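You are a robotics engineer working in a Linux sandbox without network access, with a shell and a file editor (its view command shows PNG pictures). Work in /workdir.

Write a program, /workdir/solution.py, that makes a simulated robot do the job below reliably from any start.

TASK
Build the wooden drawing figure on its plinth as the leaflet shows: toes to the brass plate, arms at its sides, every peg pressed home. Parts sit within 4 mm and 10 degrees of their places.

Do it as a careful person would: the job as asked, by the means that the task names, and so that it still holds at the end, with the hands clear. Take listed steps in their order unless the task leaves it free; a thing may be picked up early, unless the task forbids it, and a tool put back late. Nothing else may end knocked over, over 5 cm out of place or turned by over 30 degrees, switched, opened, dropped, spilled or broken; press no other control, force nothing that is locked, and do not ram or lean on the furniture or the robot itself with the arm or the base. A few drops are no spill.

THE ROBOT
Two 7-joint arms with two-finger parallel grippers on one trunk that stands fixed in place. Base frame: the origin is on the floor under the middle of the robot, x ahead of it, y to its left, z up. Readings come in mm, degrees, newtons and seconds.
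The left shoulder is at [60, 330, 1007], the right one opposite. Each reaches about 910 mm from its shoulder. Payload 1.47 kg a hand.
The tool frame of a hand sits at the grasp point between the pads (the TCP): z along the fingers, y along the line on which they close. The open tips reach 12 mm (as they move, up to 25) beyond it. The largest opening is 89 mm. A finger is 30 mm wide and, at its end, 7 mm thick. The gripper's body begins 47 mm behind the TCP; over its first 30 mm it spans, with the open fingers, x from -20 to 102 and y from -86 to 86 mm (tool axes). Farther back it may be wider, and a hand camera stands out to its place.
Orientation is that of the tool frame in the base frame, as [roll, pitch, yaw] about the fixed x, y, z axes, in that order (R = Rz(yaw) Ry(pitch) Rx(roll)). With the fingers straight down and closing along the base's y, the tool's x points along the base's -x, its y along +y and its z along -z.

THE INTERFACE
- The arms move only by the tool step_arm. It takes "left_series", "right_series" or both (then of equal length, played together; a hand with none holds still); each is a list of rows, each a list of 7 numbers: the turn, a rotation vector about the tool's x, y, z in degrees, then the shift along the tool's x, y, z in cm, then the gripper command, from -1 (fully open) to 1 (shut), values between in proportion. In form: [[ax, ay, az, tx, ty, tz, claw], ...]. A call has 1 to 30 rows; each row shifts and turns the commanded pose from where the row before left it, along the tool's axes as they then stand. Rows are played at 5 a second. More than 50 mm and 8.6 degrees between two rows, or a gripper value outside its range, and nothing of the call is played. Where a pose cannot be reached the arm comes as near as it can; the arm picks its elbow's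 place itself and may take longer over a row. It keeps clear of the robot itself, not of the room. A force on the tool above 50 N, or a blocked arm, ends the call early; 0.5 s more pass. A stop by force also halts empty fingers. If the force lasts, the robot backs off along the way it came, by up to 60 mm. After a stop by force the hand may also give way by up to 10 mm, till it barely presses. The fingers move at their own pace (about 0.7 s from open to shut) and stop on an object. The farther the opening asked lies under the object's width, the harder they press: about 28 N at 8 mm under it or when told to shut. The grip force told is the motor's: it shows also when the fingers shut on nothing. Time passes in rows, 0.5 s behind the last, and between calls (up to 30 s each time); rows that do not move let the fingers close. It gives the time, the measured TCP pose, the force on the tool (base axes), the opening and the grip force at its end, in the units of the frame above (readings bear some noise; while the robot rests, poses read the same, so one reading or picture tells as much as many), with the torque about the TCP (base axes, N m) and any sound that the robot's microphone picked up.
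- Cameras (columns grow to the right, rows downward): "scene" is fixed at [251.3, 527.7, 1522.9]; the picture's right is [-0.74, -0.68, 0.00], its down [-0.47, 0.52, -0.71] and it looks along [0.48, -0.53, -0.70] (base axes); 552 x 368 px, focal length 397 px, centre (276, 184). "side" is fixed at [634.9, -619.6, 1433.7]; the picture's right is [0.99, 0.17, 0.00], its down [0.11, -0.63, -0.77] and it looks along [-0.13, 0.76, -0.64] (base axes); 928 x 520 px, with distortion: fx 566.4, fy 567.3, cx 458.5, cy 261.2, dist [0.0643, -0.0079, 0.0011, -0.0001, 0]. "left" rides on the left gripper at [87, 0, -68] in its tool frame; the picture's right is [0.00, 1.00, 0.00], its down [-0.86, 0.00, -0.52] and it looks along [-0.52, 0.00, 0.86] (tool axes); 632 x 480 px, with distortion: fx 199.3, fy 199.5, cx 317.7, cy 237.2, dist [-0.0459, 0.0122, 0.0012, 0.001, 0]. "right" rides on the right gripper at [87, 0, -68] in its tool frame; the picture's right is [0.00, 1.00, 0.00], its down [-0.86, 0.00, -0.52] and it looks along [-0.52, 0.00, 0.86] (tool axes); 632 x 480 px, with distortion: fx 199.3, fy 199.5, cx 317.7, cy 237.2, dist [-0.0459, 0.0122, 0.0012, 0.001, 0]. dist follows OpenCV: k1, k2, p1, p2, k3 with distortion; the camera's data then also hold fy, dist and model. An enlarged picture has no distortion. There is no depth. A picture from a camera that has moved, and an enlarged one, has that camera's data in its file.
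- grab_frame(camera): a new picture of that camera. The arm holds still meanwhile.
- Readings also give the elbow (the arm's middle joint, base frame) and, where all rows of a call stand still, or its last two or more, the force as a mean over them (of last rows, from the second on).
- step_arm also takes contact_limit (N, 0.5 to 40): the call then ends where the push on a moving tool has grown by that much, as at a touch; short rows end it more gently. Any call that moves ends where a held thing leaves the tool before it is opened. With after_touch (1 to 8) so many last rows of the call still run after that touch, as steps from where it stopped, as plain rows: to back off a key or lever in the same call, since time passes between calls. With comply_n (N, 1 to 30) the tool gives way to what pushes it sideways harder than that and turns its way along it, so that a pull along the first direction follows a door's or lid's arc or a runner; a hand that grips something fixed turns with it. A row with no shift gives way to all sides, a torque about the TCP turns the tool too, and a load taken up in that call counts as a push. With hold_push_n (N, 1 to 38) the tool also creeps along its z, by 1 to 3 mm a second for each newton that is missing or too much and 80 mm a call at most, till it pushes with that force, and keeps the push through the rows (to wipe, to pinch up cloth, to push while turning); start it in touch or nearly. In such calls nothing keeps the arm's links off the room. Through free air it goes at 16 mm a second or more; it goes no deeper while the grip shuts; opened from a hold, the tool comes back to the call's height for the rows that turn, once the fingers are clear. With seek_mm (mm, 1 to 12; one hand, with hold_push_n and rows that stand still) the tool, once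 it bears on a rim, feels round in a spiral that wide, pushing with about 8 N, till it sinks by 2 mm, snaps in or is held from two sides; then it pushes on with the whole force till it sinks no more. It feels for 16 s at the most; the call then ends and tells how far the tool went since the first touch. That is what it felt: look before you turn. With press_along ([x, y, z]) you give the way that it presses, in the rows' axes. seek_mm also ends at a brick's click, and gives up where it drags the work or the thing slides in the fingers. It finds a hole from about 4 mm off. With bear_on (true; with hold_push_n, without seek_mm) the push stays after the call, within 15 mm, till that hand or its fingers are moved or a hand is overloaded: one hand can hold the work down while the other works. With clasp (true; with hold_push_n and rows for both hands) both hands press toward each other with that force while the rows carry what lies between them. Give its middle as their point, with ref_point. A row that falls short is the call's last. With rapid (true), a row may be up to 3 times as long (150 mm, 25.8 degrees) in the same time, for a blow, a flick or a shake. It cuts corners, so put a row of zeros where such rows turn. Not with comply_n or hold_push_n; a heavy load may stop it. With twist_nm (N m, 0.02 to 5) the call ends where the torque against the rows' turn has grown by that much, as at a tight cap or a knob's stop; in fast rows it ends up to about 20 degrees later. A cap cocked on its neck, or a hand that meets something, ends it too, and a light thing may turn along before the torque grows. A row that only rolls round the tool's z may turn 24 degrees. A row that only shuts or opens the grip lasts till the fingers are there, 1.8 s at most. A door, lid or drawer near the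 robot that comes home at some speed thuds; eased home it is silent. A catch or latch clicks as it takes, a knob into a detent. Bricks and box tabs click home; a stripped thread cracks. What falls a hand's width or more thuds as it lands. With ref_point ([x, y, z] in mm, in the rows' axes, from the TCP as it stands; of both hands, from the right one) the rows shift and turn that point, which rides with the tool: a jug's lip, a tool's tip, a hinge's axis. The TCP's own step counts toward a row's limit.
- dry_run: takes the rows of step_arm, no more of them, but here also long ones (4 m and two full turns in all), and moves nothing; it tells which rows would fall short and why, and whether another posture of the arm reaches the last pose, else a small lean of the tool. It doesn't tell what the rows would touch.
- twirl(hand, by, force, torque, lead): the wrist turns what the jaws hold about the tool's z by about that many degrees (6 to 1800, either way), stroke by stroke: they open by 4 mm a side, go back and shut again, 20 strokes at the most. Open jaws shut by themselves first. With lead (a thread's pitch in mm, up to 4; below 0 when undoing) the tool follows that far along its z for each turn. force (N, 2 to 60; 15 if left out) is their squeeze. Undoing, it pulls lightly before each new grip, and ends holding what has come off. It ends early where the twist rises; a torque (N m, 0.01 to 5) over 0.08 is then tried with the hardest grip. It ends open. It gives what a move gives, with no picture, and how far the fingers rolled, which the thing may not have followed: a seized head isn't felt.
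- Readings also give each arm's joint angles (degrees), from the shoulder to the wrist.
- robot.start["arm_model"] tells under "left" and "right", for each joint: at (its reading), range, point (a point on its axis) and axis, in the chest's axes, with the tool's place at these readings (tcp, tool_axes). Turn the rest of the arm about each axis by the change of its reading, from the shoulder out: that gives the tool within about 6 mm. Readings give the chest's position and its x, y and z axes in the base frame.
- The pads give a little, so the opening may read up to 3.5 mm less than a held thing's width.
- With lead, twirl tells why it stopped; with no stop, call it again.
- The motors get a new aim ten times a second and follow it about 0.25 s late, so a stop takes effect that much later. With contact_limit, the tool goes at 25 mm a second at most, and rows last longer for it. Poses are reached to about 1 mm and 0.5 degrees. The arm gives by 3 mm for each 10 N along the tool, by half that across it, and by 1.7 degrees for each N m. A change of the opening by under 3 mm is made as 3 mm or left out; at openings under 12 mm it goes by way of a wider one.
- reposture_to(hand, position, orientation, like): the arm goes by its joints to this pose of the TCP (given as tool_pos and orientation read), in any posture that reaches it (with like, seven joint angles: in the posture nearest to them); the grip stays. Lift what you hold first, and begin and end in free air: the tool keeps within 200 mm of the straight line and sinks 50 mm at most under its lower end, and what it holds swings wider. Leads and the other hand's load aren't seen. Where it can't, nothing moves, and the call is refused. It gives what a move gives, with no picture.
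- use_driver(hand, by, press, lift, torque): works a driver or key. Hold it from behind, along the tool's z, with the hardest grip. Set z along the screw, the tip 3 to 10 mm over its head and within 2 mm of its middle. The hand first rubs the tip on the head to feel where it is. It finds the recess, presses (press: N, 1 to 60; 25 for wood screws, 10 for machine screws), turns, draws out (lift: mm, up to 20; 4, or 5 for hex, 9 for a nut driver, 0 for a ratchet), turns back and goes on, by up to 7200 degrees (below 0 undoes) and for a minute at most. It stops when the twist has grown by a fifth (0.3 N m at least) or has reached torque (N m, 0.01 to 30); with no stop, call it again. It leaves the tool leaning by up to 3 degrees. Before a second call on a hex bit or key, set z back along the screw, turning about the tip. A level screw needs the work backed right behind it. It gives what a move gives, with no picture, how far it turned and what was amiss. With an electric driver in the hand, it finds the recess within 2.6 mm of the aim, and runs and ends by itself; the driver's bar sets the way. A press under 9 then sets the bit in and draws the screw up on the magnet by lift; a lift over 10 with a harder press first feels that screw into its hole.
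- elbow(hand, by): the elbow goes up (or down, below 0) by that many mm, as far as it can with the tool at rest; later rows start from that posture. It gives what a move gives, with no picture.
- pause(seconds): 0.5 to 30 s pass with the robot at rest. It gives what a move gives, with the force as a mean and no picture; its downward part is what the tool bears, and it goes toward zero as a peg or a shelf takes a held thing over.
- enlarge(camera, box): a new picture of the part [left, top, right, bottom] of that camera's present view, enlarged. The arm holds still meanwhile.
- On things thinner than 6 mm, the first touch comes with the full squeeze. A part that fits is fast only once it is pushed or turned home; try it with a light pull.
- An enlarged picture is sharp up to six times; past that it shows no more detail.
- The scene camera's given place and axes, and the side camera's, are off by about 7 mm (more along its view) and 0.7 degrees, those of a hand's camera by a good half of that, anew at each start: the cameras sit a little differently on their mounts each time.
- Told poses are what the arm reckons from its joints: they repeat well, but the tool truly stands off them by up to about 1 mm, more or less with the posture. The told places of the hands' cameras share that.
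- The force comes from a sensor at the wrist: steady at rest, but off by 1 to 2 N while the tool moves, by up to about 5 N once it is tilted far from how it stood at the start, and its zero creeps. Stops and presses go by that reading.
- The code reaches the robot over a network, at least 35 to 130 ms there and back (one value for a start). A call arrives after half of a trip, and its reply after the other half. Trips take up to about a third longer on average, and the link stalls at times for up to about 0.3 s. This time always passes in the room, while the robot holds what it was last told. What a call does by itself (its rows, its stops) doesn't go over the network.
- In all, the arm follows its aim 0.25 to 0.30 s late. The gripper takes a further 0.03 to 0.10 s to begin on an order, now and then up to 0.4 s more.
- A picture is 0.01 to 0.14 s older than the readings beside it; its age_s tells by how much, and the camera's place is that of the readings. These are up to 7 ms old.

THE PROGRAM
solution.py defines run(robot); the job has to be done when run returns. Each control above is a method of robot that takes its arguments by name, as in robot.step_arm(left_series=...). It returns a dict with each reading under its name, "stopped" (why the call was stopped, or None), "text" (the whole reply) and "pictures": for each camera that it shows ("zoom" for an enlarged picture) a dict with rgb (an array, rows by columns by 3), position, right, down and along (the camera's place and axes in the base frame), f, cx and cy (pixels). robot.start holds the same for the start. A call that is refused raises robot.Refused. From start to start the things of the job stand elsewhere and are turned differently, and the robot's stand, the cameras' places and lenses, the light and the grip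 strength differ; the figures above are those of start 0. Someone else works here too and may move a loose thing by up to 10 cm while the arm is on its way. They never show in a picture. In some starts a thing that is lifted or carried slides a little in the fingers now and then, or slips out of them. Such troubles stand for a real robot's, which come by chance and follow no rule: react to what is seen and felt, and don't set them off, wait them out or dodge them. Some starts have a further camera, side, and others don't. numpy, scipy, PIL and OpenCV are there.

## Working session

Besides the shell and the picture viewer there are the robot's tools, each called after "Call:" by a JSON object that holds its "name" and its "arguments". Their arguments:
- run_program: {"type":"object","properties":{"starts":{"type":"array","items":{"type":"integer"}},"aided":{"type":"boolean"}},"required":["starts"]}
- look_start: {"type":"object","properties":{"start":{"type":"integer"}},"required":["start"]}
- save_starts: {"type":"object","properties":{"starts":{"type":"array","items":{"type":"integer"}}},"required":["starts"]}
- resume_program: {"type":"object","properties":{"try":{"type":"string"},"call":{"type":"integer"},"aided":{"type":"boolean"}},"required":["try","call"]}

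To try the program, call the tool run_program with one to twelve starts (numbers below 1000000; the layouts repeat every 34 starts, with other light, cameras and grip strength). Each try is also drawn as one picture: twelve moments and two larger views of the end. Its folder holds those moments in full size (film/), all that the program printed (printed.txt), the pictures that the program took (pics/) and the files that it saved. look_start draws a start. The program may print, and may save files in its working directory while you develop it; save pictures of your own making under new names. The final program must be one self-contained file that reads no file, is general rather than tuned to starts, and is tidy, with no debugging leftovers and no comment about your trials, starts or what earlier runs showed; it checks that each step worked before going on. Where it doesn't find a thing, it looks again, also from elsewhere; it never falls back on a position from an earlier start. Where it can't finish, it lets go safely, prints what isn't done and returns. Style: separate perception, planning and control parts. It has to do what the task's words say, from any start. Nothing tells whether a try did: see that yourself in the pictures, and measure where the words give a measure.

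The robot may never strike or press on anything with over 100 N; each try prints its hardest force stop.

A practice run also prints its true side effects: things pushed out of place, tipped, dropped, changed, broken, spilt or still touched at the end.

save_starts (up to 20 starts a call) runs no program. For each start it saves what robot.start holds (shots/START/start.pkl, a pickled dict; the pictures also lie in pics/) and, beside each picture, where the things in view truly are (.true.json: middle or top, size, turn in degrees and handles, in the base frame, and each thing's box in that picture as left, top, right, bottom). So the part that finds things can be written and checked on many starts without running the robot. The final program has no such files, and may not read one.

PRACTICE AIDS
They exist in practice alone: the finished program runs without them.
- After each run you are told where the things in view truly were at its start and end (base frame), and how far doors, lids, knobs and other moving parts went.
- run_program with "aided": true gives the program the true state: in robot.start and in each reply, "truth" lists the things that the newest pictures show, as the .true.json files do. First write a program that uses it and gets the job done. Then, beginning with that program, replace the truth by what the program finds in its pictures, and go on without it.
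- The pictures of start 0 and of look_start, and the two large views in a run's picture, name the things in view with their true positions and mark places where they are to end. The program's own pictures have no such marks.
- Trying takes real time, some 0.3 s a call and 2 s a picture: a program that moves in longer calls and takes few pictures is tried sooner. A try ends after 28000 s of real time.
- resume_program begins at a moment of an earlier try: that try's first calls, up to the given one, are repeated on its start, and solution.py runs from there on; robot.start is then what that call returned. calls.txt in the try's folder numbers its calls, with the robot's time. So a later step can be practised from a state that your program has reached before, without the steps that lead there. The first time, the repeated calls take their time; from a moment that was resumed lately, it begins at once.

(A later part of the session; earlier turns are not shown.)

```bash
cd /workdir; wc -l src/*.py; cat src/90_job.py
```

```text
   102 src/00_head.py
   133 src/10_shapes.py
   100 src/20_kit.py
   174 src/30_robot.py
   104 src/40_view.py
   180 src/42_fit.py
   212 src/44_search.py
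   257 src/46_scene.py
   157 src/60_space.py
   418 src/70_grips.py
   154 src/80_hand.py
   126 src/85_rig.py
   438 src/90_job.py
  2555 total


class Job:
    """Builds the figure step by step, checking each move, and tries anew after a setback."""

    TRIES = 6  # for each step
    SEEN = 0.4  # the agreement from which a part counts as being where it is expected
    ASKEW = 6.0  # the angle from which a part is turned straight
    SEARCH = [0 * Z, 0 * Z] + [1.8 * bearing(angle) for angle in (0, 180, 60, 240, 120, 300)]  # aims around a hole

    def __init__(self, robot):
        self.rig = Rig(robot)
        self.hands = self.rig.hands
        self.scene = None
        self.pressed = {"plinth"}  # the places whose pegs are home
        self.doubts = []  # parts that may have moved a little
        self.lost = True  # whether the whole table has to be looked over
        self.surveys = 0
        self.failed_grips = []

    def run(self):
        for shape in dict.fromkeys(step.shape for step in STEPS):
            steps, self.failed_grips = [step for step in STEPS if step.shape is shape], []
            for _ in range(self.TRIES * len(steps) + 1):
                waiting = [step for step in steps if step.name not in self.pressed]
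                if not waiting:
                    break
                try:
                    self.update(steps)
                    self.advance(max(waiting, key=self._urgency))
                except Setback as setback:
                    print(f"{shape.name}: {setback}")
                    self.recover()
            else:
                break
        self.finish()

    def _urgency(self, step):
        """Of two like steps, one that is begun comes first, then the one farther from the robot."""
        return step.name in self.scene.figure, self.scene.target(step)[0, 3]

    def advance(self, step):
        if step.name not in self.scene.figure:
            hand = next((hand for hand in self.hands.values() if hand.shape is step.shape), None) or self.fetch(step)
            if hand is None:
                return
            self.insert(*self.ready_to_place(hand, step), step)
        self.check(step)
        if step.name in self.pressed:
            return
        if abs(self.scene.askew(step, self.scene.figure[step.name])) > self.ASKEW:
            self.straighten(step)
        else:
            self.press_from_above(step)

    def fetch(self, step):
        """Gives the hand that has picked up a part for a step; None where the part was only laid into the open."""
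        parts = [part for part in self.scene.loose if part.shape is step.shape]
        if not parts:
            raise Setback("it was not found")
        part, stance, only_move = Planner(self.scene, step).pick(parts, self.failed_grips)
        if part is None:
            self.lost = True
            raise Setback("there is no way to take it")
        hand = self.pick_up(part, stance, only_move)
        return self.lay_down(hand) if only_move else hand

    # ---- looking

    def _map(self, without=()):
        self.rig.relief = Relief(self.scene.things(without))

    def update(self, steps):
        """Brings the scene up to date as far as is needed."""
        while self.doubts and not self.lost:
            part = self.doubts.pop()
            self.lost = not self.inspect(part, [part.shape])
        if not self.lost:
            at_hand = [part.shape for part in self.scene.loose] + [hand.shape for hand in self.hands.values()]
            self.lost = steps[0].shape not in at_hand and any(step.name not in self.scene.figure for step in steps)
        if self.lost:
            self.survey()
        self._map()

    def survey(self):
        """Looks over the whole table and then closely at each part that seems to lie about."""
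        rig, before = self.rig, self.scene
        rig.relief = Relief(UNSEEN + (before.things() if before else []))
        views = rig.tour(min(25 * self.surveys, 60))
        self.surveys += 1
        fingers = [] if before else [rig.fingers(side) for side in SIDES]
        survey = Survey(views)
        scene = survey.fixtures(fingers)
        if scene is None:
            raise Setback("the plinth or a board was not found")
        scene.held = [hand.shape for hand in self.hands.values()]
        unconfirmed = survey.known_parts(scene, before, self.pressed)
        settle(scene.things([scene.leaflet]), views, loose_views=views, fingers=fingers)
        guesses = unconfirmed + self.doubts + survey.strays(scene, min(5 + 5 * self.surveys, 30))
        self.scene, self.doubts, self.lost = scene, [], False
        self._map()
        for guess in guesses:
            if scene.missing() and not covered(guess.middle, scene.things()):
                self.inspect(guess, scene.missing())

    def inspect(self, guess, shapes):
        """Looks from two sides at a place where a part may lie, and enters the part that is there in the scene."""
        rig, known, point, views = self.rig, self.scene.things(), guess.middle, []
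        probes = point + 9 * np.array([X, -X, Y, -Y, Z])
        span = 50 + 2.2 * max(shape.radius for shape in shapes)
        for side in SIDES if point[1] > 0 else SIDES[::-1]:
            rig.park(other(side))
            while len(views) < 2 and rig.observe(side, probes, known, (40, 55, 70), [view.eye for view in views]):
                views.append(rig.picture(side, point, span))
            if len(views) == 2:
                break
        score, part = max((match_near(shape, point, views, known, True, [guess.pose] * (shape is guess.shape))
                           for shape in set(shapes)), key=lambda pair: pair[0])
        if score < 0.6 or any(overlap(part, thing) > 3 for thing in known):
            return False
        self.scene.loose.append(part)
        self._map()
        return True

    def measure_hold(self, hand, views):
        """Finds how the part really sits in the fingers."""
        part = hand.part
        if hand.opening < 3:
            raise Setback("it slipped out of the fingers")
        score = fit_held(part, hand.tool, views, self.scene.things())
        if not (hand.holds(hand.hold.width) if score is None else score > self.SEEN):
            raise Setback("it does not show in the fingers")
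        hand.hold.tool = inverse(part.pose) @ hand.tool

    def _own_view(self, hand):
        part = hand.part
        centre = part.middle if hand.shape is not ARM else place(part.pose, (12, 0, -20))
        return self.rig.picture(hand.side, centre, min(2 * hand.shape.radius, 80) + 35)

    # ---- handling

    def _approach(self, part, stance):
        """Brings the open hand over a part and looks at it. Gives the tool pose for taking it; None if it is not there."""
        rig, hand, expected = self.rig, self.hands[stance.side], part.pose
        rig.withdraw(hand.side)
        hand.grip(stance.opening)
        rig.come_over(hand.side, stance.tool, 40)
        hand.rest()
        score = recheck(part, [rig.picture(hand.side, part.middle, 2 * part.shape.radius + 35)], self.scene.things())
        distance, angle = unlike(part.shape, part.pose, expected)
        return corrected(stance.tool, part.pose @ inverse(expected)) if score > self.SEEN and distance < 3.5 and angle < 10 else None

    @staticmethod
    def _close_on(hand, tool):
        hand.move(shifted(tool, (hand.aim[2, 3] - tool[2, 3]) * Z))
        if hand.creep(tool, 5):
            if hand.tool[2, 3] > tool[2, 3] + 2:
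                raise Setback("the fingers met something on their way down")
            hand.glide(shifted(hand.aim, 1.5 * Z))
        hand.grip(0)

    def pick_up(self, part, stance, rough):
        rig, hand = self.rig, self.hands[stance.side]
        tool = self._approach(part, stance)
        self.scene.loose.remove(part)
        self.doubts.append(part)
        if tool is None:
            raise Setback("it is not where it was seen")
        self.failed_grips.append(stance.grip)
        self._close_on(hand, tool)
        if not (hand.holds(stance.grip.width) or rough and hand.opening > 0.5 * stance.grip.width):
            hand.grip(stance.opening)
            raise Setback("the fingers did not take it as planned")
        hand.shape, hand.hold = part.shape, Grip(stance.grip.tool, stance.grip.width)
        self.doubts.remove(part)
        self._map()
        if hand.glide(shifted(hand.aim, (PEG + 4) * Z), 4, contact_limit=12):
            raise Setback("it did not come up freely")
        if part.shape is ARM:
            hand.move(shifted(tool, doorstep(ARM, part.pose)))
        rig.withdraw(hand.side)
        if hand.opening < 3:
            raise Setback("it slipped out of the fingers")
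        if rough:
            self.failed_grips.pop()
        return hand

    def lay_down(self, hand):
        """Lays the held part on a free spot of the table, where it is looked at anew."""
        tool = laying(self.scene, hand.side, hand.hold, hand.shape, hand.tool[:3, 3])
        if tool is None:
            raise Setback("there is no free spot for it")
        self.rig.come_over(hand.side, tool)
        if hand.creep(tool):
            hand.glide(shifted(hand.aim, 1.0 * Z))
        self.doubts.append(hand.part)
        self.let_go(hand, 10)
        self.rig.withdraw(hand.side)

    @staticmethod
    def let_go(hand, gap):
        hand.grip(max(hand.opening, hand.hold.width) + gap)
        hand.shape = hand.hold = None

    def ready_to_place(self, hand, step):
        """Passes the part to the other hand where that is needed. Gives the hand that is to place it, and its stance."""
        planner = Planner(self.scene, step)
        self.measure_hold(hand, [self._own_view(hand)])
        for _ in range(4):
            stance = planner.placing(hand.side, hand.hold)
            if stance is not None and planner.goal.workable(stance):
                return hand, stance
            meeting = planner.handover(hand.side, hand.hold, 2.2)
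            if meeting is None:
                break
            hand = self.hand_over(hand, meeting)
        raise Setback("it can't be placed from this grip")

    def hand_over(self, giver, meeting):
        """Gives the hand that holds the part afterwards: still the giver, if the part has slid too far for the plan."""
        rig, taker, grip = self.rig, self.hands[other(giver.side)], meeting.grip

        def grasp(back):
            return giver.part.pose @ grip.tool @ pose(None, -back * Z)

        rig.withdraw(taker.side)
        taker.grip(grip.width + Handover.GAP)
        rig.travel(giver.side, meeting.joints[giver.side])
        rig.travel(taker.side, taker.linkage.follow(meeting.joints[taker.side], grasp(Handover.RUN_UP)), make_way=False)
        start = taker.aim
        try:
            for back in (55, 22):
                taker.move(grasp(back))
                span = min(2 * giver.shape.radius, 80) + 35
                self.measure_hold(giver, [rig.picture(taker.side, grasp(-15)[:3, 3], span), self._own_view(giver)])
                if Handover.gaps(giver.hold, Handover.extents(grip, -1)[None])[0] < 0.5:
                    return giver
            if taker.creep(grasp(0)) and apart(taker.tool, grasp(0))[0] > 1.5:
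                raise Setback("the hands met before the part was reached")
            taker.grip(0)
            if not taker.holds(grip.width):
                raise Setback("the second hand did not take it")
            taker.shape, taker.hold = giver.shape, Grip(grip.tool, grip.width)
            self.let_go(giver, Handover.GAP - 3)
            giver.move(giver.aim @ pose(None, -Handover.RUN_UP * Z))
        finally:
            if taker.shape is None:
                taker.grip(grip.width + Handover.GAP)
                taker.glide(start)
        self.measure_hold(taker, [self._own_view(taker)])
        return taker

    # ---- building

    def _seated_tool(self, hand, step):
        """The tool pose that puts the held part into its place."""
        held = hand.part.pose
        frames = likenesses(step.shape, self.scene.target(step), held)
        return min(frames, key=lambda frame: apart(frame, held)[1]) @ hand.hold.tool

    def _sight(self, hand, step, sides):
        """Measures the held part and its place in the same pictures. Tells whether the part showed well.

        Beside the hand's own camera, the other one looks from where it is watching and from so many new sides."""
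        rig, scene, part, watcher = self.rig, self.scene, hand.part, other(hand.side)
        hole, figure = scene.target(step)[:3, 3], list(scene.figure.values())
        probes = np.vstack([hole + 7 * np.array([X, -X, Y, -Y]) + Z, place(part.pose, np.outer((-7, -3, 2, 8), Z))])
        centre, span = (hole + part.pose[:3, 3]) / 2 + 5 * Z, 80 + 25 * (step.shape.radius > 25)
        views = [rig.picture(side, centre, span) for side in (hand.side, watcher) if side == hand.side or rig.sees(side, centre)]
        for _ in range(sides):
            if rig.observe(watcher, probes, scene.things(), (12, 25, 40), [view.eye for view in views]):
                views.append(rig.picture(watcher, centre, span))
        for view in views[1:]:
            align(view, figure, scene.things() + [part])
        seen = (fit_held(part, hand.tool, views, scene.things(), figure[-2:]) or 0) > self.SEEN
        fit_figure(scene, views, [part])
        if min(agreement(scene.figure[name], views, scene.things() + [part], 0.6) for name in step.bearers) < 0.3:
            self.lost = True
            raise Setback("the figure is not where it was seen")
        if seen:
            hand.hold.tool = inverse(part.pose) @ hand.tool
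        return seen

    def _hover(self, hand, step, sides):
        """Lines the held part up over its hole. Gives the tool pose at which the part is home."""
        for _ in range(4):
            seen, sides = self._sight(hand, step, sides), 1
            seated = self._seated_tool(hand, step)
            if seen and np.linalg.norm((seated - hand.tool)[:2, 3]) < 4 and apart(seated, hand.tool)[1] < 4:
                return seated
            if hand.creep(shifted(seated, (PEG + 12) * Z), 6):
                raise Setback("it met something over its place")
        raise Setback("it can't be lined up with its hole")

    def _enter(self, hand, step, seated):
        """Lowers the peg into its hole, feeling for the way, and presses on it. Tells whether it went in."""
        link, peg = self.rig.link, self.scene.target(step)[:3, 3]
        if hand.creep(shifted(seated, (PEG + 3.5) * Z), 6):
            return False
        hand.rest(2)
        unloaded, snaps = hand.force, link.snaps
        if hand.creep(shifted(seated, 2.5 * Z), 4, 2):
            hand.press(peg, unloaded, 6.5, seated[2, 3] + 4)
        if hand.opening < 3:
            raise Setback("it slipped out of the fingers")
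        if hand.tool[2, 3] > seated[2, 3] + 5:
            return False
        if step.shape.swings and link.snaps == snaps:
            self._square(hand, step)
        if step.shape is not ARM or np.linalg.norm((place(hand.tool, 18 * Z) - peg)[:2]) < 14:
            hand.press(peg, unloaded, 22, seated[2, 3] - 2)
        if link.snaps > snaps:
            self.pressed.add(step.name)
            return True
        hand.hold.tool = inverse(shifted(hand.part.pose, max(peg[2] - hand.part.pose[2, 3], 0) * Z)) @ hand.tool
        return not self._sight(hand, step, 0) or (hand.part.pose - self.scene.target(step))[2, 3] < 4.5

    def _square(self, hand, step):
        """Turns the held part on its peg till it faces as it should. It can't be turned once it has snapped in."""
        for _ in range(3):
            part = self.scene.expected(step)
            part.pose = shifted(part.pose, 2 * Z)
            angle = self.scene.askew(step, part) if self._view_seated(part) > self.SEEN else 0
            if abs(angle) < self.ASKEW / 2:
                return
            hand.glide(swung(hand.aim, part.pose[:3, 3], angle), 2, contact_limit=8)
            hand.hold.tool = inverse(swung(part.pose, part.pose[:3, 3], angle)) @ hand.tool

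    def insert(self, hand, stance, step):
        """Sets the held part's peg into its hole, presses on it and lets go."""
        rig, scene = self.rig, self.scene
        hover = shifted(stance.tool, doorstep(step.shape, stance.frame))
        rig.come_over(hand.side, hover)
        if hand.creep(hover, 6, 5):
            self.lost = True
            raise Setback("it met something over the figure")
        for attempt, offset in enumerate(self.SEARCH):
            if attempt < 2 or attempt % 3 == 2:
                seated = self._hover(hand, step, 1 if rig.sees(other(hand.side), scene.target(step)[:3, 3]) else 2)
            if self._enter(hand, step, shifted(seated, offset)):
                break
            hand.move(shifted(hand.aim, 12 * Z))
        else:
            raise Setback("its peg did not find the hole")
        scene.figure[step.name] = scene.expected(step)
        self.let_go(hand, stance.opening - stance.grip.width)
        self._map()
        rig.withdraw(hand.side)

    def _view_seated(self, part):
        """Measures a part in its place against the rest of the figure, and gives its agreement."""
        rig, joint, things = self.rig, place(part.pose, 10 * Z), self.scene.things([part]) + [part]
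        for side in SIDES:
            if not any(rig.sees(camera, joint) for camera in SIDES):
                rig.observe(side, joint + 15 * np.array([X, -X, Y, -Y]), things, (12, 25, 40))
        views = [rig.picture(side, joint, 100) for side in SIDES if rig.sees(side, joint)]
        rest = [thing for thing in self.scene.figure.values() if thing is not part]
        for view in views:
            align(view, rest, things)
        return fit_seated(part, views, things, rest)

    def check(self, step):
        """Looks whether the part of a step stands in its place, and gives how high it stands over it."""
        part = self.scene.figure[step.name]
        if self._view_seated(part) < 0.3 and step.name not in self.pressed:
            del self.scene.figure[step.name]
            self.lost = True
            raise Setback("it does not stand in its place")
        return (part.pose - self.scene.target(step))[2, 3]

    def straighten(self, step):
        """Takes hold of a part that stands askew and is not yet pressed home, and turns it on its peg."""
        part = self.scene.figure[step.name]
        stance = twisting(self.scene, part)
        tool = None if stance is None else self._approach(part, stance)
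        if tool is None:
            raise Setback("it stands askew and can't be taken")
        hand, peg, angle = self.hands[stance.side], part.pose[:3, 3], self.scene.askew(step, part)
        self._close_on(hand, tool)
        hand.glide(swung(hand.aim, peg, angle), 2, contact_limit=8)
        hand.grip(stance.opening)
        part.pose = swung(part.pose, peg, angle)
        self._map()
        self.rig.withdraw(hand.side)

    def press_from_above(self, step):
        """Presses a part home with the shut fingertips. One that does not snap has to bear the full force and sit flush."""
        rig, scene, part = self.rig, self.scene, self.scene.figure[step.name]
        top, stance = top_of(step.shape), poking(scene, part)
        if stance is None:
            raise Setback("its top can't be reached")
        hand = self.hands[stance.side]
        rig.withdraw(hand.side)
        hand.grip(0)
        rig.come_over(hand.side, stance.tool)
        hand.rest()
        fit_figure(scene, [rig.picture(hand.side, place(part.pose, top - 15 * Z), 110)])
        tool = shifted(stance.tool, place(part.pose, top) - place(stance.frame, top))
        hand.move(shifted(tool, 8 * Z))
        hand.rest(2)
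        unloaded, snaps = hand.force, rig.link.snaps
        hand.creep(shifted(tool, -1 * Z), 4, 2)
        borne = hand.press(place(part.pose, top), unloaded, 30, tool[2, 3] - 6) > 27
        rig.withdraw(hand.side)
        if rig.link.snaps == snaps and (not borne or self.check(step) > 2.5):
            raise Setback("it did not go home")
        self.pressed.add(step.name)

    # ---- ending

    def recover(self, giving_up=False):
        """Gets the hands into free air and empty; a part is kept while it is not known where there is room for it."""
        for hand in self.hands.values():
            try:
                if hand.shape is not None and hand.opening < 3:
                    hand.shape = hand.hold = None
                    self.lost = True
                if self.scene is not None:
                    self.rig.relief = Relief(self.scene.things() + self.doubts)
                self.rig.withdraw(hand.side)
                if hand.shape is not None and (giving_up or not self.lost):
                    self.lay_down(hand)
            except Setback as setback:
                print(f"while recovering: {setback}")

    def finish(self):
        self.recover(giving_up=True)
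        for side in SIDES:
            try:
                self.rig.park(side)
            except Setback as setback:
                print(f"while parking: {setback}")
        undone = [step.name for step in STEPS if step.name not in self.pressed]
        print(f"Not done: {', '.join(undone)}." if undone else "The figure is built.")


def run(robot):
    Job(robot).run()
```

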